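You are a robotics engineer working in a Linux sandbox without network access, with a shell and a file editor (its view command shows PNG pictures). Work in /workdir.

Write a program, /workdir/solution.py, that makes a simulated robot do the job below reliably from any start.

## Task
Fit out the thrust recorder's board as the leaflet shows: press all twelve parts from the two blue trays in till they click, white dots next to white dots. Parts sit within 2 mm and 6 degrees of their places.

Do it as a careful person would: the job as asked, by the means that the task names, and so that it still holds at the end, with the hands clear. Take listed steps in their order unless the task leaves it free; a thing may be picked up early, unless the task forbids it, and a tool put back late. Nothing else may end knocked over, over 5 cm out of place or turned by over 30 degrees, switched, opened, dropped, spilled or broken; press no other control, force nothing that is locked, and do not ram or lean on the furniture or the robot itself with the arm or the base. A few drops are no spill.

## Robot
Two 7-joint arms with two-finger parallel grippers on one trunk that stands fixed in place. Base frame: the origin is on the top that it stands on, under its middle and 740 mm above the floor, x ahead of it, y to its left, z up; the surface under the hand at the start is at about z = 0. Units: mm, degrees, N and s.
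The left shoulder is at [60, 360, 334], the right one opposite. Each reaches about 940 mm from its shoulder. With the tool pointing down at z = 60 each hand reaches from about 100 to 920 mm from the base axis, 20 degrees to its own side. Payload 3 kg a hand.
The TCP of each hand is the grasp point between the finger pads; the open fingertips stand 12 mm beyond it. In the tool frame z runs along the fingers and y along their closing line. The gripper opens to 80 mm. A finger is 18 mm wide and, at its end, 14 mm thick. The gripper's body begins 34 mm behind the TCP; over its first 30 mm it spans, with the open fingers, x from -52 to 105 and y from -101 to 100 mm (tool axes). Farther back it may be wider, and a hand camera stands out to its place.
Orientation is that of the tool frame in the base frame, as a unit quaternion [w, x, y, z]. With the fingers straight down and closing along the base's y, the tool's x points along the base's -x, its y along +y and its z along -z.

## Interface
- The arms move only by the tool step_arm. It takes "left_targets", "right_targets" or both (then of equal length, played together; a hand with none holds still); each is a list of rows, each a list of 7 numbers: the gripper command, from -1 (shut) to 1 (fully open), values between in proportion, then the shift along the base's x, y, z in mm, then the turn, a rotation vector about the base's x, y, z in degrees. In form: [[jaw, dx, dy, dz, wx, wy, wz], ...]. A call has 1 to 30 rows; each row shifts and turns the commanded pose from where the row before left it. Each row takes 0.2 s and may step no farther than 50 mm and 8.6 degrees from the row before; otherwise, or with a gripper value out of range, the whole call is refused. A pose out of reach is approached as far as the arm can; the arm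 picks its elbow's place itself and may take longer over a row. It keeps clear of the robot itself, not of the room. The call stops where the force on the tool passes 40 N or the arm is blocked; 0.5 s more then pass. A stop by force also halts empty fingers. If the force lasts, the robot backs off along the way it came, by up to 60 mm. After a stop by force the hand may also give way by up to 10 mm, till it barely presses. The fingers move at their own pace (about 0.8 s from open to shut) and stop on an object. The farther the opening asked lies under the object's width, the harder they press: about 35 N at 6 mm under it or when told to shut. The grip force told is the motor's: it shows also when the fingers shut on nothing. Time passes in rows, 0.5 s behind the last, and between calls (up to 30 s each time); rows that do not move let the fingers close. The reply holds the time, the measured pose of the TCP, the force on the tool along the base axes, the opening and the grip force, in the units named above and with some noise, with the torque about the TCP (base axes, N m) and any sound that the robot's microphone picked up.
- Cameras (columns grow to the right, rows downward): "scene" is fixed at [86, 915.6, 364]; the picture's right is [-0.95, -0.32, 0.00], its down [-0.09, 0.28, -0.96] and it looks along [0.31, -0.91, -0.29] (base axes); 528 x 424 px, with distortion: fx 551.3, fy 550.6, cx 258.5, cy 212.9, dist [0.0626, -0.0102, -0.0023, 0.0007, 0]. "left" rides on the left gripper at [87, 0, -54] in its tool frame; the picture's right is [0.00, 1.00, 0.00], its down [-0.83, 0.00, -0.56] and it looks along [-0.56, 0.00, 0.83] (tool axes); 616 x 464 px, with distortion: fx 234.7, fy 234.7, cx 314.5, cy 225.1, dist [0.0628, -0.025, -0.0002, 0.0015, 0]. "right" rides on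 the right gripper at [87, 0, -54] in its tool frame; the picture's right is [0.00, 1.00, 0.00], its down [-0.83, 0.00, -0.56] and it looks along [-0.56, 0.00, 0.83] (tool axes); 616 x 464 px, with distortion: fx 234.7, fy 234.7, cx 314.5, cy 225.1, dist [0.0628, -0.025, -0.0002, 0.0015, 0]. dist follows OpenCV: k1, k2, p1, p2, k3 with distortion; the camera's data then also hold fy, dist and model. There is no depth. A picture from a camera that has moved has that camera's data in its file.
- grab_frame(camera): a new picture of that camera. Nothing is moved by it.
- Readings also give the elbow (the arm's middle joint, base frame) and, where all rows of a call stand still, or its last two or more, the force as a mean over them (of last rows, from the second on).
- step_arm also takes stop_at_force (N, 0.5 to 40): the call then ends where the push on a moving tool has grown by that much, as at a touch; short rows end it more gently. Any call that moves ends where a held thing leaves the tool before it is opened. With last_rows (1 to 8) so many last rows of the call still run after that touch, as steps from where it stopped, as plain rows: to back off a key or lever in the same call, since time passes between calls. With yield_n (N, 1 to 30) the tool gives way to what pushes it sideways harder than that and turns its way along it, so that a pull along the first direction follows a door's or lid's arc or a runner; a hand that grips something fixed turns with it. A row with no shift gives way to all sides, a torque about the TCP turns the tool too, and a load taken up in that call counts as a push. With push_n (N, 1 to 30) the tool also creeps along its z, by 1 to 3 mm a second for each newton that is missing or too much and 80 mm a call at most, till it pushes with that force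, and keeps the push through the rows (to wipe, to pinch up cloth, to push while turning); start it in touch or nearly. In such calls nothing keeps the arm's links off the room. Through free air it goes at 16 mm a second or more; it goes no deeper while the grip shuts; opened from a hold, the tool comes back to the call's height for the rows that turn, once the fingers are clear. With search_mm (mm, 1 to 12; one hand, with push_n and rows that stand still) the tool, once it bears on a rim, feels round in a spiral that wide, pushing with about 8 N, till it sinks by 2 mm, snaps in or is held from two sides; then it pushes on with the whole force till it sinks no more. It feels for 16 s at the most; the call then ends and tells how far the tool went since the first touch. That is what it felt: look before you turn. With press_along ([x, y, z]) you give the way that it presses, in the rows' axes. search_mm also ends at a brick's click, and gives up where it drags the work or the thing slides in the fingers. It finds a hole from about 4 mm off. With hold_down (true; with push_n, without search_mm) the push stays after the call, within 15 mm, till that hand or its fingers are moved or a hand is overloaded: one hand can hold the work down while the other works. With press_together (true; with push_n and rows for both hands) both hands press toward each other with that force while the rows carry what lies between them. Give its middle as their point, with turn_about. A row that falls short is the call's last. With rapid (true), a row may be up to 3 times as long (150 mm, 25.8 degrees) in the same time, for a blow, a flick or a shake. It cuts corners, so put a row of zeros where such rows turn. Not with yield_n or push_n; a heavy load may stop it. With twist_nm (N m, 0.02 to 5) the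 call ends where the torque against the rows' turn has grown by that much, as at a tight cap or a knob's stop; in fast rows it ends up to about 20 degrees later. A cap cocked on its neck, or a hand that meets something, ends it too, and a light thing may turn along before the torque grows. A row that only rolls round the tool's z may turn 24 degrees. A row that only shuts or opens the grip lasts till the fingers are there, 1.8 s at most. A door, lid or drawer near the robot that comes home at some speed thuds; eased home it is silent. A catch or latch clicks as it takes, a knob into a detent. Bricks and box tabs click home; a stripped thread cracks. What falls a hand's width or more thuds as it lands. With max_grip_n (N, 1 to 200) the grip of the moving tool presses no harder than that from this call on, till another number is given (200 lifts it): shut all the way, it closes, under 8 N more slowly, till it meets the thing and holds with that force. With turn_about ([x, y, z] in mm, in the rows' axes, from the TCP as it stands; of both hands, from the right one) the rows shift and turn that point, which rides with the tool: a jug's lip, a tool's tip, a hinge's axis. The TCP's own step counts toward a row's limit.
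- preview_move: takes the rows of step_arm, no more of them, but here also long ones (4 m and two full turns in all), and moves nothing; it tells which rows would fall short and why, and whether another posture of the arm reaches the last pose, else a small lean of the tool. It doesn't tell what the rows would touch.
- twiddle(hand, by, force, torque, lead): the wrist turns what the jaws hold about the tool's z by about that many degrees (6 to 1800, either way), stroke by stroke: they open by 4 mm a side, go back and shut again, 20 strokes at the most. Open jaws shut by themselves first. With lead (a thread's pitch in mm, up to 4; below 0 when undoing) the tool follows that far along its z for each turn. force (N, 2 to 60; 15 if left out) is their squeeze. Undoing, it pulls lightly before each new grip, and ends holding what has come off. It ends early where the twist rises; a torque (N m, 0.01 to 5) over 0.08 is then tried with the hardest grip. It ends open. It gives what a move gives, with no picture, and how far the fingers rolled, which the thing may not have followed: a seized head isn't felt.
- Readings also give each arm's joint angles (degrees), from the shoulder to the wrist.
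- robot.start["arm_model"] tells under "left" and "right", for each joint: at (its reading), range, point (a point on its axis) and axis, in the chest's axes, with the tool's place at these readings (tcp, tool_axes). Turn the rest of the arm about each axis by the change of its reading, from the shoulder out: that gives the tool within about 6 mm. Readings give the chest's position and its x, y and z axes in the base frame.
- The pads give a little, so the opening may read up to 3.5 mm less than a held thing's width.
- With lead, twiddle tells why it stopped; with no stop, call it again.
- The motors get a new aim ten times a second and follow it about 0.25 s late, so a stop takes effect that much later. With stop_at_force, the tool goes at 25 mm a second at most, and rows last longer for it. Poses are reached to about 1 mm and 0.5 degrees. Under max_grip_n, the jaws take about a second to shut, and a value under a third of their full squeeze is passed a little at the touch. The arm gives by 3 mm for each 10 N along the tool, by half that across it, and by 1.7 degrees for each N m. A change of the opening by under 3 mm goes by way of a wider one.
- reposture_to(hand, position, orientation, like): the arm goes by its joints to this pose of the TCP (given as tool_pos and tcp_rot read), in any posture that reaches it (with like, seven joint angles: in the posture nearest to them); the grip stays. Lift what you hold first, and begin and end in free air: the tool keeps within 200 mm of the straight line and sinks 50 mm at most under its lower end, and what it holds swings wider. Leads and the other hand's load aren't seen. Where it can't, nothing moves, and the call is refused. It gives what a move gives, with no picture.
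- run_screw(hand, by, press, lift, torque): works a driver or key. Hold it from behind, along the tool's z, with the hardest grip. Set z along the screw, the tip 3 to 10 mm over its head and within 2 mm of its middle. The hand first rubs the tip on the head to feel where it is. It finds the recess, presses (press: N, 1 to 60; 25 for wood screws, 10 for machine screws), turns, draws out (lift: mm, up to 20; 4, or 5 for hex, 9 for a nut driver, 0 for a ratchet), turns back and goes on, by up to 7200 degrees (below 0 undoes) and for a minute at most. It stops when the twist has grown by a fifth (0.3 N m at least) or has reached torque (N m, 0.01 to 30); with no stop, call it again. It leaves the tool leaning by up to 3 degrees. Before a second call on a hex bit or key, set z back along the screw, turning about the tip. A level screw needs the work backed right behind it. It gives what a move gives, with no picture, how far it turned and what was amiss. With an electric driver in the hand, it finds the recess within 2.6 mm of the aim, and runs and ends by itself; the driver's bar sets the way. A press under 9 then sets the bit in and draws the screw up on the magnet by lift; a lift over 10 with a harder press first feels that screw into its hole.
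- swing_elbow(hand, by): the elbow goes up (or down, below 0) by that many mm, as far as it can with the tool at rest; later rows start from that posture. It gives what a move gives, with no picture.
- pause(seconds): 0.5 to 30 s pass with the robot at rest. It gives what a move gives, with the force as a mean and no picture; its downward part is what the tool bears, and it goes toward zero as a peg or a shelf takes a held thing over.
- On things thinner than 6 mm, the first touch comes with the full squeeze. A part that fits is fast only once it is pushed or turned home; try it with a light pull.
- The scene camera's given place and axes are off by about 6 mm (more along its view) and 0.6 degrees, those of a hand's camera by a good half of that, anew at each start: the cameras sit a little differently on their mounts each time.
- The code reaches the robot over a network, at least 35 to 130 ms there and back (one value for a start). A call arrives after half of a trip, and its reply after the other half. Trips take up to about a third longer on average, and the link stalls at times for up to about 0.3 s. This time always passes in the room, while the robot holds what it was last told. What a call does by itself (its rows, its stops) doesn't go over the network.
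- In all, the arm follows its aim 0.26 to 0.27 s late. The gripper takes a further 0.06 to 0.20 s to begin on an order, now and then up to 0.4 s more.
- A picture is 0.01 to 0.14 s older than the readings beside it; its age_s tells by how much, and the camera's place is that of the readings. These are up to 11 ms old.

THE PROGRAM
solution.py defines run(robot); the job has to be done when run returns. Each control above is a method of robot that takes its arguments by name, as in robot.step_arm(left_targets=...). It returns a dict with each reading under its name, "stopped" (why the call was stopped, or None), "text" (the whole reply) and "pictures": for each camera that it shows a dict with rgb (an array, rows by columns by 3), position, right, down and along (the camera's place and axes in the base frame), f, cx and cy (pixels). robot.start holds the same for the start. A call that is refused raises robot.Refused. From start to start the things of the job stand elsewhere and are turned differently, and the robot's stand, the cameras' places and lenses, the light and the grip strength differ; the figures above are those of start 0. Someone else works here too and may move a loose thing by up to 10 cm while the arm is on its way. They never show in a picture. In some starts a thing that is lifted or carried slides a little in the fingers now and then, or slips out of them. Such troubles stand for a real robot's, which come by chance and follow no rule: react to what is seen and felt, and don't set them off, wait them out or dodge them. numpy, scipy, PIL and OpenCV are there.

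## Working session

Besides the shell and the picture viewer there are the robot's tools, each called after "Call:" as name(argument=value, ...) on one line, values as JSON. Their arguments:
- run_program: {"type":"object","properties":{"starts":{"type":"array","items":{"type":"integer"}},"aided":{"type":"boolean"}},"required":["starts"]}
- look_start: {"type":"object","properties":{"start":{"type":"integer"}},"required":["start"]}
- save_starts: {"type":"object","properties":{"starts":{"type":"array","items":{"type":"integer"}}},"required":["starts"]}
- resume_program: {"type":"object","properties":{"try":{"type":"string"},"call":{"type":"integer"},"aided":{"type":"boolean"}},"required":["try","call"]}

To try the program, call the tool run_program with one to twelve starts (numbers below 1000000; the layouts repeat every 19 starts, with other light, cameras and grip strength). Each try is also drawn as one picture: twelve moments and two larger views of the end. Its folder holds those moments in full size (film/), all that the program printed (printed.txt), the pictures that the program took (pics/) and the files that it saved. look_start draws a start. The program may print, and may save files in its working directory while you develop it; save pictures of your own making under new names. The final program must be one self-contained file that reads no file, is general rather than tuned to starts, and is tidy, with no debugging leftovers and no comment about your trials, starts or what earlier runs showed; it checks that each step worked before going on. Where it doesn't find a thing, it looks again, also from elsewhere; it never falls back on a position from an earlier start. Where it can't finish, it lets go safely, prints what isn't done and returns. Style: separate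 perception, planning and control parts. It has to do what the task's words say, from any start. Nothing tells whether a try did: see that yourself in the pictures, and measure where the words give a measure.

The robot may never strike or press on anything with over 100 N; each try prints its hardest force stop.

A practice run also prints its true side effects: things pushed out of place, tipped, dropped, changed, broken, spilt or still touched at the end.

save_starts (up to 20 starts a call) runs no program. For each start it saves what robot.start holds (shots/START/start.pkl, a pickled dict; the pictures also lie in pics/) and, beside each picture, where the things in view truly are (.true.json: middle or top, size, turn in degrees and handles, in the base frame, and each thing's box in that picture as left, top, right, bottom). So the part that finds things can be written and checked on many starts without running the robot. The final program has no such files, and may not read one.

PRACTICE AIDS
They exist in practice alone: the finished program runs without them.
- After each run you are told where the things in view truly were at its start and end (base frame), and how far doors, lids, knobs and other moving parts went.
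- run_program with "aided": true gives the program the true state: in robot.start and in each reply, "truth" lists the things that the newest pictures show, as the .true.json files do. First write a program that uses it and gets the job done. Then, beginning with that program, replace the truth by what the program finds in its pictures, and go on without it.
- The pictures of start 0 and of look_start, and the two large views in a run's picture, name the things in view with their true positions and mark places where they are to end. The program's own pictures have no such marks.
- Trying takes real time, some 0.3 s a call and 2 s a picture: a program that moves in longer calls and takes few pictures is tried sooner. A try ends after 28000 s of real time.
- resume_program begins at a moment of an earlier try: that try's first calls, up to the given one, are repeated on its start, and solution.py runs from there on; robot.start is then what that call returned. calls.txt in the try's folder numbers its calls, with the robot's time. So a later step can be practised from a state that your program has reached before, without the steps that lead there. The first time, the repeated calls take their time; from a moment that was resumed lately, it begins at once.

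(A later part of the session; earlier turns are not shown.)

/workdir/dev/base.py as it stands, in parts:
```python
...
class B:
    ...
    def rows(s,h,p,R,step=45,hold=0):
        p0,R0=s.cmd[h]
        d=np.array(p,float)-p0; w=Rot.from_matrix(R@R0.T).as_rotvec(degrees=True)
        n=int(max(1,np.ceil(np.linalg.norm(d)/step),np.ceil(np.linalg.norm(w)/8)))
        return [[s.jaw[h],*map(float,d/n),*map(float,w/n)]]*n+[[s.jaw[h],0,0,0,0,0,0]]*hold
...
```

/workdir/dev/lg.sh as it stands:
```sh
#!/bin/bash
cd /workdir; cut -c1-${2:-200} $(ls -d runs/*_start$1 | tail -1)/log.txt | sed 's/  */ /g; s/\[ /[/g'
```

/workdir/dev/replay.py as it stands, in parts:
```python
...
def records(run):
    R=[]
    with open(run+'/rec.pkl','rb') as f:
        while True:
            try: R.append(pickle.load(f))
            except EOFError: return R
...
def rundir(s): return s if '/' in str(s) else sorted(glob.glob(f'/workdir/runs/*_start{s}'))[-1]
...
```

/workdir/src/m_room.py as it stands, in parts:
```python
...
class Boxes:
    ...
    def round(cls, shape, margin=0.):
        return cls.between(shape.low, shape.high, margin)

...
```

View /workdir/dev/v.png

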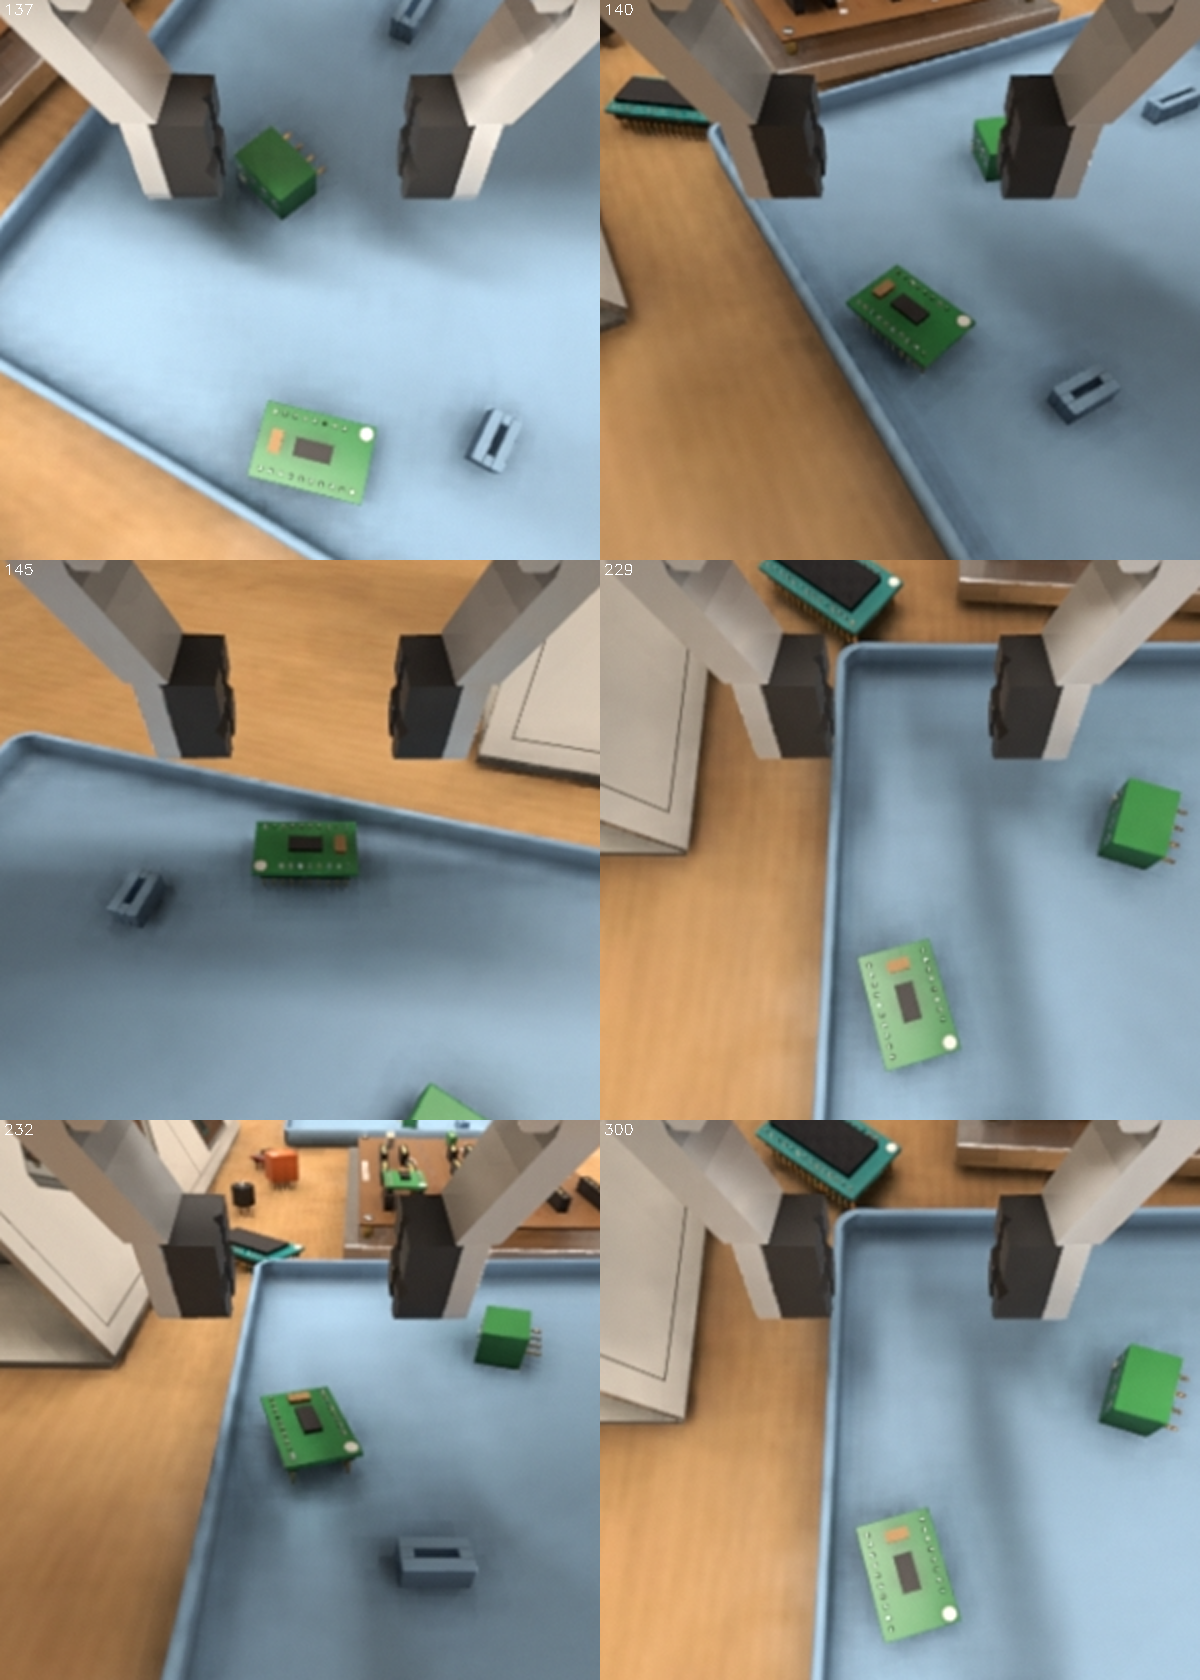

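```bash
cd /workdir; dev/lg.sh 0 600 | grep -A1 note_all | head -9; dev/lg.sh 1 190 | grep -v ' pv ' | awk '$1>=340 && $1<=1100' | grep -vE 'follow_board|^ *[a-z]{4}\[' | cut -c1-175
```

```text
 90 note_all leaflet [521. -9. 0.] trays [[365.0, -265.0], [364.0, 243.0]]
 ampl[244, -242] rela[470, -35] ampl[451, 246] ampl[403, -263] ampl[384, 195] curr[480, -83] fuse[344, -342] knob[202, 28] proc[181, 145] cloc[256, 396] knob[493, 24] disp[478, 102] curr[468, -95]? knob[196, 129]? knob[464, 132]? fuse[420, -531]? knob[434, 133]? ampl[445, 264]? ampl[238, -224]? fuse[349, -525]? ampl[460, 229]? disp[458, 118]? proc[202, 132]? fuse[356, -348]? proc[160, 159]? (10s)
--
 178 note_all leaflet [521. -13. 0.] trays [[365.0, -265.0], [365.0, 243.0]]
 rela[472, -34] curr[480, -83] ampl[403, -263] ampl[384, 193] fuse[344, -341] knob[202, 28] proc[181, 146] cloc[256, 397] knob[492, 23] disp[478, 101] knob[196, 128]? fuse[418, -532]? curr[468, -95]? fuse[348, -526]? knob[466, 131]? knob[409, -154]? rela[457, -40]? proc[194, 125]? fuse[356, -347]? disp[458, 118]? cloc[250, 380]? rela[460, -23]? ampl[412, -247] (8s)
--
 226 note_all leaflet [521. -12. 0.] trays [[366.0, -264.0], [365.0, 243.0]]
 rela[470, -33] ampl[452, 246] ampl[354, -239] curr[480, -83] fuse[344, -341] knob[202, 28] proc[181, 147] cloc[256, 397] knob[492, 24] disp[478, 102] knob[196, 129]? curr[468, -95]? knob[464, 130]? knob[444, -375]? ampl[444, 262] fuse[348, -525]? fuse[418, -531]? proc[194, 126]? fuse[356, -347]? disp[458, 118]? cloc[250, 381]? ampl[458, 228]? (10s)
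--
 340 refit 1v [-0. 0.6 -0. 0.5] s0.7 TRUE d[-0.7 0.6 0.2] dyaw 1 tilt 0 
 340 ===== CPU t=527 cpu=117
 343 recognise 1v processor [277.7 113.9 13.2] y-103 up[-0.1 -0.1 1. ] low4.6 s3.9 m0.28 TRUE d[-0.3 -0.1 3.2] dyaw -1 tilt 0 
 346 recognise 2v processor [277.9 114. 10.9] y-103 up[-0. -0. 1.] low4.5 s1.3 m0.37 TRUE d[-0.1 -0. 0.9] dyaw -1 tilt 0 
 346 recognise 2v terminal plug [271.5 44.9 6. ] y-155 up[-0. 1. -0.] low0.1 s3.2 m0.02 TRUE d[0.5 -0.1 -0. ] dyaw 0 tilt 90 
 350 drag left [277.9 114. 29.4] y-90 t0 [27.05 7.25 0. ]
 353 refit 1v [-1. -0.6 0. 0.8] s4.5 TRUE d[-1.1 -0.7 0.9] dyaw -1 tilt 0 
 359 ease_in short 0.0 off [0.2 -0.7 -0. ] F [-0.4 -0.1 -0.4] 
 361 stop row 4 (left hand): TOUCH
 362 ===== CPU t=570 cpu=130
 365 recognise 1v processor [280.6 113.8 12.1] y-103 up[-0. -0. 1.] low5.6 s2.6 m0.45 TRUE d[-1.4 -0.2 2.1] dyaw -1 tilt 0 
 368 recognise 2v processor [280.6 113.8 10.5] y-103 up[-0. -0. 1.] low4.1 s2.7 m0.39 TRUE d[-1.4 -0.2 0.5] dyaw -1 tilt 0 
 369 drag left [280.6 113.8 29.3] y-90 t0 [27.05 7.25 0. ]
 372 refit 3v [-0.1 0. -0.1 0. ] s4.5 TRUE d[-1.4 -0.2 0.8] dyaw -1 tilt 0 
 378 stop row 4 (left hand): TOUCH
 379 ease_in short 0.2 off [-0.9 0.4 -0.2] F [-0.7 1.4 0.6] 
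 381 stop row 7 (left hand): TOUCH
 382 ===== CPU t=602 cpu=139
 385 recognise 1v processor [288.5 114.5 11.4] y-103 up[-0. -0. 1.] low5.0 s3.1 m0.49 TRUE d[-0.5 -0.5 1.4] dyaw -1 tilt 0 
 388 recognise 2v processor [288.5 114.6 11. ] y-102 up[-0. -0. 1.] low4.6 s3.1 m0.42 TRUE d[-0.5 -0.4 1. ] dyaw -0 tilt 0 
 389 pick left [288.5 114.6 22.2] y-102 t0 in part [0. 0. 17.7] open 27 cost 0.0
 393 refit 3v [-0. 0.1 -0.2 -0.1] s4.4 TRUE d[-0.5 -0.3 0.7] dyaw -0 tilt 0 
 399 stop row 5 (left hand): TOUCH
 400 ease_in short 4.3 off [-0.8 -0.5 -4.3] F [-0.4 0. 0.6] 
 400 !!! SETBACK in pick the fingers met something above the processor
 403 make_safe done 
 424 note_all leaflet [518. -32. 0.] trays [[365.0, -315.0], [367.0, 193.0]]
 424 ===== CPU t=654 cpu=158
 444 note_all leaflet [518. -32. 0.] trays [[365.0, -315.0], [367.0, 193.0]]
 447 recognise 1v processor [287.5 114.9 14.7] y-103 up[-0.2 -0. 1. ] low5.0 s2.3 m0.46 TRUE d[-0.5 -0.1 4.7] dyaw -1 tilt 0 
 450 recognise 2v processor [287.5 114.7 10.6] y-102 up[-0. -0. 1.] low4.2 s2.6 m0.43 TRUE d[-0.5 -0.3 0.6] dyaw -0 tilt 0 
 450 recognise 2v terminal plug [270.5 44.4 5.7] y-154 up[-0. 1. -0.] low-0.1 s1.3 m0.07 TRUE d[-0.5 -0.6 -0.3] dyaw 1 tilt 90 
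 451 pick left [288.8 120.5 22.1] y-102 t0 in part [-6. 0. 17.7] open 23 cost 2.8
 455 refit 3v [-0.1 0.1 -0. -0.1] s4.5 TRUE d[-0.6 -0.3 0.8] dyaw -0 tilt 0 
 460 ease_in short -0.3 off [0.2 0.3 0.3] F [-0.7 0.3 0. ] 
 462 grip w 17.8/19.0 F [-0.7 1.4 -0.9] 
 467 fit_grip [1.7 -0.7 0. 0. 0. -0. ] marks [527, -22] TRUE d[-0.7 -1.8 -0.7] dyaw -0 tilt 1 
 469 stop row 7 (left hand): TOUCH
 471 put_down [190. 70. 7.] 
 471 ===== CPU t=733 cpu=181
 474 recognise 1v processor [188.7 67.4 7.7] y-93 up[-0. -0. 1.] low1.3 s4.4 m0.39 TRUE d[-1.3 -0.6 1.7] dyaw -1 tilt 0 
 477 recognise 2v processor [188.7 67.4 6.1] y-93 up[-0. -0. 1.] low-0.3 s4.2 m0.38 TRUE d[-1.3 -0.6 0.1] dyaw -1 tilt 0 
 478 pick left [188.7 67.4 17.9] y-93 t0 in part [0. 0. 17.7] open 27 cost 0.0
 481 refit 3v [-0. 0.1 -0.2 0. ] s4.0 TRUE d[-1.3 -0.6 0.5] dyaw -1 tilt 0 
 483 ease_in short -0.6 off [0.1 0.2 0.6] F [-0.4 0.9 -0.6] 
 485 grip w 17.7/19.0 F [0.1 -0.1 0.9] 
 489 fit_grip [0.6 -0.8 -0. -0. -0. 0.2] marks [572, -46] TRUE d[0.7 -0.6 -0.1] dyaw -0 tilt 1 
 503 heard: snap
 505 press True c3.8 h-0.3 [271.7 -76.8 37.3] y-3 t0 6.4/0 5.8/2 4.3/0 4.3/2 3.8/5 2.8/5 2.1/6 1.6/8 0.0/7 -0.3/10 -0.3/-1 side [-0.8 -0.2] F [0. -1.] 
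 508 refit 1v [-0. -0.4 0. -0.6] s1.6 TRUE d[-0.9 -0.9 0.5] dyaw -1 tilt 0 
 508 ===== RELAY t=780 cpu=189
 511 recognise 1v relay [236.8 -359.3 16. ] y2 up[-0. -0. 1.] low5.8 s4.1 m0.09 TRUE d[-1.2 -0.3 6. ] dyaw 0 tilt 0 
 514 recognise 2v relay [237.3 -359.3 10.8] y2 up[0. -0. 1.] low0.6 s3.7 m0.12 TRUE d[-0.7 -0.3 0.8] dyaw 0 tilt 0 
 514 recognise 2v knob [274.1 -305.4 11.2] y0 up[-0. 0. 1.] low3.9 s3.0 m0.37 TRUE d[-0.9 -0.4 -0.8] dyaw 3 tilt 0 
 515 pick left [237.3 -359.3 21. ] y-178 t0 in part [0. 0. 20.5] open 24 cost 0.0
 516 !!! SETBACK in pick there is no way for the left hand to [237. -359. 63.]
 518 make_safe done 
 541 note_all leaflet [518. -32. 0.] trays [[365.0, -315.0], [367.0, 194.0]]
 541 ===== RELAY t=822 cpu=207
 562 note_all leaflet [518. -32. 0.] trays [[365.0, -315.0], [367.0, 193.0]]
 568 recognise 1v relay [237.3 -359.1 13.2] y2 up[-0.1 -0.1 1. ] low2.0 s4.4 m0.12 TRUE d[-0.7 -0.1 3.2] dyaw -0 tilt 0 
 571 recognise 2v relay [237.9 -358. 10. ] y2 up[-0. 0. 1.] low-0.2 s4.4 m0.09 TRUE d[-0.1 1. -0. ] dyaw 0 tilt 0 
 571 recognise 2v knob [275.1 -304. 9.1] y21 up[-0. -0. 1.] low1.8 s3.1 m0.82 TRUE d[0.1 1. -2.9] dyaw 24 tilt 0 
 574 pick left [239.8 -357.9 22.3] y-178 t12 in part [1.9 -0. 22.1] open 24 cost 1.0
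 579 refit 1v [-1. -1.3 0. -0.4] s4.4 TRUE d[-1.1 -0.2 0.4] dyaw -0 tilt 0 
 585 ease_in short -0.3 off [-0.4 -0.1 0.4] F [-0.2 0.6 -0.2] 
 587 grip w 15.0/15.5 F [0.4 -0.2 -0.3] 
 591 fit_grip [1.5 -0.8 0. -0. 0.3 -0.1] marks [-86, 203] TRUE d[-1.5 -0.5 -0.7] dyaw -0 tilt 1 
 604 heard: snap
 606 press True c3.4 h-0.9 [368.3 -83.3 42. ] y-183 t13 7.5/0 6.1/1 5.2/0 4.8/2 4.4/2 3.4/3 3.0/6 2.2/6 1.7/8 -0.0/8 -0.9/8 -0.9/2 side [1.1 -1.4] F [-3. -4.] 
 609 refit 1v [-0.2 -0. 0. -0.5] s2.9 TRUE d[-0.6 -0.5 0.1] dyaw -0 tilt 0 
 609 ===== BUZZER t=931 cpu=225
 612 recognise 1v buzzer [462.9 285.4 13.3] y-164 up[1. 0. 0.] low6.4 s6.1 m0.01 TRUE d[-0.1 -0.6 2.3] dyaw 2 tilt 90 
 615 recognise 2v buzzer [462.2 285. 10.6] y-165 up[0. 1. -0.] low3.7 s5.5 m0.06 TRUE d[-0.8 -1. -0.4] dyaw 1 tilt 90 
 616 drag left [461.5 287.5 30. ] y-60 t0 [-24.25 -14. 0. ]
 620 refit 3v [-0.1 0.1 -0.3 0. ] s5.7 TRUE d[-0.9 -0.9 -0.2] dyaw 1 tilt 90 
 626 stop row 5 (left hand): TOUCH
 627 ease_in short 3.4 off [0.6 -0.1 -3.4] F [-0.5 -0.3 0.1] 
 630 ===== BUZZER t=965 cpu=233
 633 recognise 1v buzzer [448.6 278.2 20.9] y14 up[-0. 1. 0.] low14.0 s4.2 m0.00 TRUE d[-4.4 3.2 9.9] dyaw -1 tilt 90 
 636 recognise 2v buzzer [451.5 273.5 12. ] y69 up[1. -0. -0.] low5.1 s4.7 m0.00 TRUE d[-1.5 -1.5 1. ] dyaw 54 tilt 90 
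 639 recognise 3v buzzer [451.7 273.9 11.1] y-85 up[-1. 0. -0.] low4.2 s4.6 m0.04 TRUE d[-1.3 -1.1 0.1] dyaw -100 tilt 90 
 640 pick left [448.8 273.1 18.3] y15 t0 in part [-7. 3. 7.4] open 19 cost 6.1
 644 refit 4v [-0. -0.2 -0.2 -0.3] s5.4 TRUE d[-1.3 -1.3 0.1] dyaw -105 tilt 90 
 649 stop row 3 (left hand): TOUCH
 650 ease_in short 8.5 off [0.5 0.5 -8.5] F [-0.2 -0.4 0.7] 
 650 !!! SETBACK in pick the fingers met something above the buzzer
 653 make_safe done 
 673 note_all leaflet [518. -32. 0.] trays [[365.0, -315.0], [366.0, 190.0]]
 673 ===== BUZZER t=1018 cpu=250
 676 recognise 1v None knob [450. -427. 10.] 
 679 recognise 1v None knob [450. -427. 10.] 
 685 recognise 1v None knob [472. 295. 10.] 
 688 recognise 1v None knob [472. 295. 10.] 
 691 recognise 1v None knob [445. 79. 10.] 
 694 recognise 1v None knob [445. 79. 10.] 
 697 recognise 1v None knob [318. 80. 10.] 
 700 recognise 1v None knob [318. 80. 10.] 
 704 recognise 1v None knob [430. 79. 10.] 
 707 recognise 1v None knob [430. 79. 10.] 
 728 note_all leaflet [518. -34. 0.] trays [[365.0, -315.0], [366.0, 190.0]]
 734 recognise 1v knob [273.1 -307.3 13.5] y-19 up[-0.1 -0.4 0.9] low3.6 s4.1 m0.72 TRUE d[-1.9 -2.3 1.5] dyaw -16 tilt 0 
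 737 recognise 2v knob [274.2 -305.4 11.6] y8 up[0. -0. 1.] low4.3 s2.0 m0.70 TRUE d[-0.8 -0.4 -0.4] dyaw 11 tilt 0 
 740 recognise 1v buzzer [449.6 279.4 11.9] y1 up[1. 0. -0.] low5.0 s5.6 m0.00 TRUE d[-2.4 4.4 0.9] dyaw -14 tilt 90 
 743 recognise 2v buzzer [451.4 274.2 11.4] y119 up[1. 0. -0.] low4.6 s4.5 m0.00 TRUE d[-0.6 -0.8 0.4] dyaw 104 tilt 90 
 746 recognise 3v buzzer [451.5 274.3 11. ] y-12 up[-1. -0. -0.] low4.2 s4.5 m0.04 TRUE d[-0.5 -0.7 0. ] dyaw -27 tilt 90 
 747 drag left [450.8 276.8 30.2] y-60 t0 [-27.05 -7.25 0. ]
 751 refit 4v [-0.1 -0.1 -0.1 -0.1] s4.9 TRUE d[-0.5 -0.7 0.1] dyaw -22 tilt 90 
 757 stop row 5 (left hand): TOUCH
 758 ease_in short 3.1 off [0.2 0.2 -3.1] F [0.2 0. 0.5] 
 761 ===== BUZZER t=1176 cpu=302
 764 recognise 1v buzzer [434.7 274.5 21. ] y-10 up[1. 0. -0.] low14.1 s4.6 m0.00 TRUE d[-4.3 3.5 10. ] dyaw -25 tilt 90 
 767 recognise 2v buzzer [436.5 275.2 11.1] y16 up[-0. 1. 0.] low4.3 s4.7 m0.00 TRUE d[-2.5 4.2 0.1] dyaw 1 tilt 90 
 770 recognise 3v buzzer [436.6 275.2 11. ] y16 up[0. 1. 0.] low4.1 s4.7 m0.00 TRUE d[-2.4 4.2 0. ] dyaw 1 tilt 90 
 771 pick left [437.3 272.8 18.3] y-74 t0 in part [0. 7. 10.] open 22 cost 0.5
 775 refit 4v [0.1 0. -0.2 0. ] s5.0 TRUE d[-2.3 4.3 0.1] dyaw 1 tilt 90 
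 778 ease_in short -0.2 off [-1.4 0.6 0.2] F [-0.7 -0.9 0. ] 
 780 grip w 13.0/14.0 F [0.2 -0.2 0.5] 
 785 fit_grip [1. -1. 0. 0. -0.7 -0.3] marks [0, 0] TRUE d[-0.9 4.3 -0.1] dyaw -1 tilt 90 
 787 stop row 7 (left hand): TOUCH
 789 put_down [370. 130. 11.] 
 789 ===== BUZZER t=1218 cpu=309
 792 recognise 1v buzzer [370.1 123.6 11.5] y178 up[-0. 1. 0.] low4.7 s5.5 m0.02 TRUE d[0.1 -1.4 0.5] dyaw 180 tilt 90 
 795 recognise 2v buzzer [369.5 128.9 10.3] y60 up[-1. 0. -0.] low3.4 s5.0 m0.00 TRUE d[-0.5 3.9 -0.7] dyaw 62 tilt 90 
 798 recognise 3v buzzer [369.5 129.3 10.8] y-3 up[-0. 1. 0.] low3.9 s4.9 m0.01 TRUE d[-0.5 4.3 -0.2] dyaw -1 tilt 90 
 800 pick left [369.8 136.7 18.2] y-93 t0 in part [-0. 7. 0.] open 22 cost 0.0
 804 refit 4v [0.1 0.2 -0.4 0.1] s5.2 TRUE d[-0.5 4.5 -0.2] dyaw -1 tilt 90 
 806 ease_in short 0.3 off [-0.7 0. -0.3] F [0.1 0.3 -0.1] 
 808 grip w 12.6/14.0 F [0.3 0.3 -0.5] 
 809 hand_over [400. 0. 140.] [400. -15.9 155.9] y90 t45
 812 fit_grip [-2. -0.8 -0. 0.2 0.4 0.5] marks [0, 0] TRUE d[-1.2 0.1 -2.4] dyaw -27 tilt 135 
 822 fit_offered [0.8 -2.2 3.2 6.4 0.1 -0.1] facing -58 
 827 ease_in short -0.2 off [0.5 -0.4 0.2] F [0.3 0.1 0.3] 
 830 !!! SETBACK in grip the right hand did not get a proper hold of the buzzer
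 837 fit_grip [-0. 0. 0. 0. 0.5 0.1] marks [0, 0] TRUE d[-1.4 1.1 -1.6] dyaw -1 tilt 91 
 839 stop row 8 (left hand): TOUCH
 841 put_down [370. 130. 11.] 
 844 make_safe done 
 865 note_all leaflet [518. -32. 0.] trays [[365.0, -315.0], [366.0, 190.0]]
 865 ===== BUZZER t=1309 cpu=329
 869 recognise 1v buzzer [370.9 125.9 11.2] y178 up[0. 1. 0.] low4.3 s5.2 m0.00 TRUE d[-0.1 -0.1 0.2] dyaw 180 tilt 90 
 872 recognise 2v buzzer [371.5 131.2 11.6] y-2 up[0. 1. -0.] low4.8 s4.5 m0.00 TRUE d[0.5 5.2 0.6] dyaw -0 tilt 90 
 875 recognise 3v buzzer [371.3 131. 11.3] y-2 up[0. 1. -0.] low4.4 s4.6 m0.01 TRUE d[0.3 5. 0.3] dyaw -0 tilt 90 
 879 pick left [371.6 138.4 18.3] y-92 t0 in part [0. 7. 0.] open 22 cost 0.0
 884 refit 1v [-0.7 -0.2 -0. -1.1] s5.0 TRUE d[-0.5 4.8 0.3] dyaw -2 tilt 90 
 890 ease_in short -0.2 off [-0.4 0.5 0.2] F [0.4 0.5 0.3] 
 892 grip w 13.0/14.0 F [-0.8 0.1 0.6] 
 893 hand_over [400. 0. 140.] [400. -15.9 155.9] y-270 t45
 896 fit_grip [-2. -0.9 -0. 0.1 0.6 0.4] marks [0, 0] TRUE d[-0.9 -0.2 -2.4] dyaw -25 tilt 134 
 906 fit_offered [1. -1.8 2.5 4.6 0.2 -0.5] facing -52 
 911 ease_in short 0.4 off [1.3 0.5 -0.4] F [0.5 0. 0.4] 
 914 !!! SETBACK in grip the right hand did not get a proper hold of the buzzer
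 921 fit_grip [0.1 0.1 0. 0. 0.5 0.2] marks [0, 0] TRUE d[-0.9 1.4 -1.1] dyaw -0 tilt 90 
 923 stop row 7 (left hand): TOUCH
 925 put_down [430. 30. 7.] 
 927 make_safe done 
 948 note_all leaflet [518. -34. 0.] trays [[365.0, -315.0], [366.0, 190.0]]
 948 ===== BUZZER t=1428 cpu=351
 954 recognise 1v knob [274.4 -306. 18.9] y1 up[-0. -0. 1.] low11.6 s4.3 m0.79 TRUE d[-0.6 -1. 6.9] dyaw 4 tilt 0 
 967 recognise 2v knob [274.3 -305.3 11.8] y2 up[0. -0. 1.] low4.5 s2.1 m0.67 TRUE d[-0.7 -0.3 -0.2] dyaw 5 tilt 0 
 970 recognise 1v buzzer [430.3 25.3 11.3] y178 up[-0. 1. 0.] low4.4 s3.0 m0.01 TRUE d[-0.7 -0.7 4.3] dyaw -179 tilt 90 
 973 recognise 2v buzzer [430.7 30.7 6.7] y-2 up[0. 1. -0.] low-0.2 s1.2 m0.01 TRUE d[-0.3 4.7 -0.3] dyaw 1 tilt 90 
 976 recognise 3v buzzer [434. 27.5 6.8] y-98 up[-0. 1. 0.] low-0.1 s1.9 m0.00 TRUE d[3. 1.5 -0.2] dyaw -95 tilt 90 
 977 pick left [431.5 27.9 14.2] y-8 t0 in part [-0. 7. 10.] open 22 cost 0.5
 981 refit 4v [-0.6 -0.3 -0.9 -0.6] s0.5 TRUE d[2.4 1.3 -0.7] dyaw -96 tilt 90 
 981 !!! SETBACK in confirm the buzzer is no longer where it was
 983 make_safe done 
1003 note_all leaflet [518. -34. 0.] trays [[365.0, -315.0], [366.0, 189.0]]
1003 ===== BUZZER t=1504 cpu=374
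1006 recognise 1v buzzer [431.2 26.1 6.2] y-2 up[-0. -1. -0.] low-0.7 s4.8 m0.00 TRUE d[0.2 0.1 -0.8] dyaw 1 tilt 90 
1009 recognise 2v buzzer [431.3 26. 7.5] y-3 up[0.3 -1. -0. ] low0.4 s3.6 m0.04 TRUE d[0.3 0. 0.5] dyaw -0 tilt 90 
1074 pick right [431.5 28.8 14.4] y86 t2 in part [1.9 -6.7 10. ] open 22 cost 0.5
1077 refit 3v [-0. -0. 0. 0.4] s3.3 TRUE d[0.3 0. 0.5] dyaw 0 tilt 90 
1083 ease_in short 0.4 off [-0.2 -0.3 -0.4] F [0.9 0.8 -0.6] 
1085 grip w 12.8/14.0 F [0.5 -0.7 -0.3] 
1090 fit_grip [-1.4 0.2 0. -0. 0.1 0.2] marks [0, 0] TRUE d[-0.1 1.6 0.2] dyaw 2 tilt 87 
1092 stop row 7 (right hand): TOUCH
1094 put_down [430. 30. 7.] 
1094 ===== BUZZER t=1558 cpu=382
1097 recognise 1v buzzer [430. 29.2 6.6] y-166 up[-0. 1. -0.] low-0.3 s4.8 m0.00 TRUE d[0. 0.2 -0.4] dyaw -179 tilt 90 
1100 recognise 2v buzzer [430.2 29.1 7.3] y13 up[0. -1. -0.] low0.4 s3.6 m0.00 TRUE d[0.2 0.1 0.3] dyaw 0 tilt 90 
```

```bash
cd /workdir/dev; export OMP_NUM_THREADS=1; cat > t_a.py <<'E'
from replay import *
R=records(rundir(sys.argv[1]))
for n in range(int(sys.argv[2]),int(sys.argv[3])+1):
    name,k,r=R[n]
    if name=='step_arm':
        h='left' if 'left_targets' in k else 'right'; rows=np.array(k[h+'_targets'])
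        print(n,h,len(rows),'sum',rows[:,1:].sum(0).round(1),'jaw',rows[-1,0].round(2),{a:b for a,b in k.items() if 'targets' not in a},'->',r[h+'_tool_pos'],'F',r[h+'_ft_force'],'T',r[h+'_torque'],'w',r[h+'_gripper_width'], 'J',np.round(r[h+'_joint angles']).astype(int).tolist() if os.environ.get('J') else '', (r['stopped'] or '')[:int(os.environ.get('W',60))])
    elif name=='preview_move':
        h='left' if 'left_targets' in k else 'right'; rows=np.array(k[h+'_targets'])
        print(n,'preview',h,rows[:,1:].sum(0).round(),(r if isinstance(r,str) else r['text'])[:int(os.environ.get('W',60))])
    else: print(n,name,r if isinstance(r,str) else '')
E
python3 t_a.py 0 144 153; python3 -c "
from replay import *
R=records(rundir(0)); print(R[151][2]['text'])
for t in R[0][2]['truth']+R[145][2]['truth']:
    if 'tray' in t['name'] or 'ampl' in t['name']: print(t)
"; python3 t_a.py 1 353 361; python3 t_a.py 1 394 401
```

```text
144 left 20 sum [  0.5   4.8   3.4  -0.1   0.1 135.9] jaw -0.15 {} -> [448.1, 243.4, 63.8] F [0.1, 0.1, -0.1] T [0.02, 0.01, 0.03] w 33.8 J  
145 grab_frame 
146 left 4 sum [  0.    1.  -30.3   0.4   0.1  -0.3] jaw -0.15 {} -> [446.7, 244.1, 32.4] F [-0.3, -0.6, 0.5] T [0.01, 0.01, 0.01] w 33.8 J  
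147 left 5 sum [ 1.4  0.3  1.1 -0.2 -0.1  0.2] jaw -0.15 {} -> [448.7, 244.7, 34.1] F [-0.7, -0.2, -0.6] T [0.0, 0.02, 0.0] w 33.8 J  
148 left 5 sum [-0.6 -0.3 -0.6 -0.1 -0.  -0.3] jaw -0.15 {} -> [448.1, 244.9, 33.7] F [-0.2, 0.4, -0.1] T [0.02, 0.0, 0.03] w 33.8 J  
149 left 5 sum [ 0.  -0.5 -0.2  0.3  0.2  0.2] jaw -0.15 {} -> [448.0, 245.0, 33.8] F [0.2, 0.1, 0.1] T [0.02, -0.01, 0.02] w 33.8 J  
150 left 5 sum [ 0.1 -0.6 -0.3 -0.1 -0.   0.2] jaw -0.15 {} -> [447.9, 244.0, 33.3] F [0.4, -0.4, -1.0] T [0.02, -0.03, 0.01] w 33.8 J  
151 left 4 sum [  0.    0.  -11.8   0.    0.    0. ] jaw -0.15 {'stop_at_force': 5.0} -> [448.5, 243.5, 26.2] F [-0.4, -0.4, -0.2] T [0.02, 0.01, 0.05] w 33.8 J  stopped in row 4 (left hand): the force on the tool changed 
152 left 3 sum [0.  0.  0.4 0.  0.  0. ] jaw -0.15 {} -> [448.3, 243.4, 26.8] F [0.3, -0.3, 0.9] T [0.02, 0.02, -0.02] w 33.8 J  
153 left 6 sum [ 0. -0. 42.  0.  0.  0.] jaw -0.15 {} -> [448.5, 244.8, 68.2] F [-0.2, -0.3, 0.3] T [-0.02, -0.01, 0.0] w 33.8 J  
t: 258.7
left_tool_pos: [448.5, 243.5, 26.2]
left_tcp_rot: [0.0, -0.14, 0.99, 0.001]
left_ft_force: [-0.4, -0.4, -0.2]
left_torque: [0.02, 0.01, 0.05]
left_gripper_width: 33.8
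left_gripper_force: 0.0
left_joint angles: [1.1, 20.7, 10.3, 151.5, -24.6, 9.0, 51.2]
left_elbow: [245.9, 342.1, 602.0]
right_tool_pos: [429.3, -337.8, 469.1]
right_tcp_rot: [-0.001, -0.001, 1.0, 0.001]
right_ft_force: [-0.6, -0.3, -0.5]
right_torque: [0.0, -0.01, 0.02]
right_gripper_width: 0.0
right_gripper_force: 25.0
right_joint angles: [-23.0, -36.7, 19.5, 130.9, 11.6, 84.5, -8.5]
right_elbow: [-47.8, -282.6, 632.0]
left joints allow a turn about the tool's z of: [290.0, -130.0]
chest position: [-0.1, 0.0, 333.8]
chest axes: [[1.0, 0.0, 0.0], [0.0, 1.0, 0.0], [0.0, 0.0, 1.0]]
stopped in row 4 (left hand): the force on the tool changed by as much as was asked; the commanded pose now lies on the row's line, as far along as the tool got
{'name': 'green amplifier module', 'centre': [452.0, 246.0, 9.0], 'size': [30.0, 20.0, 11.0], 'yaw': -74.0, 'tilt': 0, 'foot_top_z': [4.0, 15.0]}
{'name': 'green amplifier module', 'centre': [242.0, -242.0, 5.0], 'size': [30.0, 20.0, 11.0], 'yaw': -92.0, 'tilt': 0, 'foot_top_z': [0.0, 11.0]}
{'name': 'blue parts tray', 'centre': [365.0, -265.0, 7.0], 'size': [220.0, 220.0, 14.0], 'yaw': -90.0, 'tilt': 0, 'foot_top_z': [0.0, 14.0]}
{'name': 'green amplifier module', 'centre': [452.0, 246.0, 9.0], 'size': [30.0, 20.0, 11.0], 'yaw': -74.0, 'tilt': 0, 'foot_top_z': [4.0, 15.0]}
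{'name': 'green amplifier module', 'centre': [404.0, 68.0, 25.0], 'size': [30.0, 20.0, 11.0], 'yaw': -94.0, 'tilt': 1, 'foot_top_z': [20.0, 31.0]}
{'name': 'blue module tray', 'centre': [365.0, 245.0, 7.0], 'size': [220.0, 220.0, 14.0], 'yaw': -90.0, 'tilt': 0, 'foot_top_z': [0.0, 14.0]}
353 grab_frame 
354 left 4 sum [ -2.   -0.5 -30.1   0.   -0.2   0.8] jaw -1.0 {} -> [276.0, 113.2, 38.1] F [-0.4, -0.3, -0.4] T [-0.03, 0.01, 0.0] w 0.0 J  
355 left 5 sum [ 0.9  0.1  0.3  0.  -0.2  0.4] jaw -1.0 {} -> [277.7, 113.7, 38.5] F [-0.4, 0.3, -0.5] T [0.02, -0.02, 0.01] w 0.0 J  
356 left 5 sum [-0.8 -0.4 -0.1  0.2  0.4 -0.3] jaw -1.0 {} -> [275.9, 113.1, 38.7] F [0.4, 0.0, -0.4] T [-0.03, -0.02, -0.01] w 0.0 J  
357 left 5 sum [ 1.   0.2 -0.3 -0.6  0.1 -0.3] jaw -1.0 {} -> [277.9, 113.4, 38.1] F [-0.1, -0.3, 0.3] T [-0.04, 0.0, -0.01] w 0.0 J  
358 left 5 sum [-1.  -0.1  0.3  0.  -0.2  0.4] jaw -1.0 {} -> [276.5, 113.3, 38.1] F [-0.4, 0.1, -0.4] T [0.03, -0.02, 0.0] w 0.0 J  
359 left 4 sum [  0.    0.  -11.7   0.    0.    0. ] jaw -1.0 {'stop_at_force': 3.0} -> [276.2, 113.5, 26.4] F [-0.4, -0.1, -0.4] T [0.01, 0.0, 0.0] w 0.0 J  
360 left 3 sum [ 0.  0. -2.  0.  0.  0.] jaw -1.0 {} -> [276.4, 113.5, 26.3] F [-0.7, 1.2, 6.0] T [0.05, -0.01, -0.01] w 0.0 J  
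361 left 10 sum [27.   7.2  0.   0.   0.   0. ] jaw -1.0 {'stop_at_force': 14.0} -> [281.5, 114.3, 26.4] F [1.0, 0.8, 4.0] T [-0.01, -0.01, 0.04] w 0.0 J  stopped in row 4 (left hand): the force on the tool changed 
394 left 4 sum [  0.6  -0.4 -30.6   0.1   0.4  -0.2] jaw -0.32 {} -> [289.4, 115.0, 34.0] F [0.1, -0.9, -0.4] T [-0.01, -0.03, 0.01] w 27.0 J  
395 left 5 sum [-0.9 -0.3 -0.  -0.  -0.   0.4] jaw -0.32 {} -> [288.0, 113.8, 34.2] F [-1.2, -0.1, -0.3] T [0.01, -0.01, -0.01] w 27.0 J  
396 left 5 sum [ 0.5  0.9 -0.2 -0.  -0.  -0.2] jaw -0.32 {} -> [288.2, 115.3, 33.3] F [-0.5, -0.9, 0.3] T [-0.02, 0.0, 0.02] w 27.0 J  
397 left 5 sum [ 0.3 -0.6  0.7 -0.1 -0.1 -0.1] jaw -0.32 {} -> [288.8, 115.2, 34.7] F [0.1, -0.6, 0.2] T [0.01, 0.0, 0.01] w 27.0 J  
398 left 5 sum [-0.3 -0.5 -0.7 -0.  -0.  -0.2] jaw -0.32 {} -> [288.5, 114.7, 34.4] F [-0.1, -0.4, -0.5] T [0.02, 0.02, -0.02] w 27.0 J  
399 left 5 sum [  0.    0.  -12.4   0.    0.    0. ] jaw -0.32 {'stop_at_force': 5.0} -> [288.5, 114.0, 26.3] F [1.1, -0.4, 1.8] T [-0.03, 0.07, -0.01] w 26.9 J  stopped in row 5 (left hand): the force on the tool changed 
400 left 3 sum [0.  0.  0.4 0.  0.  0. ] jaw -0.32 {} -> [287.9, 114.0, 26.3] F [-0.4, 0.0, 0.6] T [-0.03, 0.05, 0.0] w 27.0 J  
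401 left 6 sum [-0.   0.1 42.   0.   0.   0. ] jaw -0.32 {} -> [288.1, 113.3, 67.9] F [1.1, 0.2, 0.6] T [0.0, 0.0, -0.03] w 27.0 J  
```

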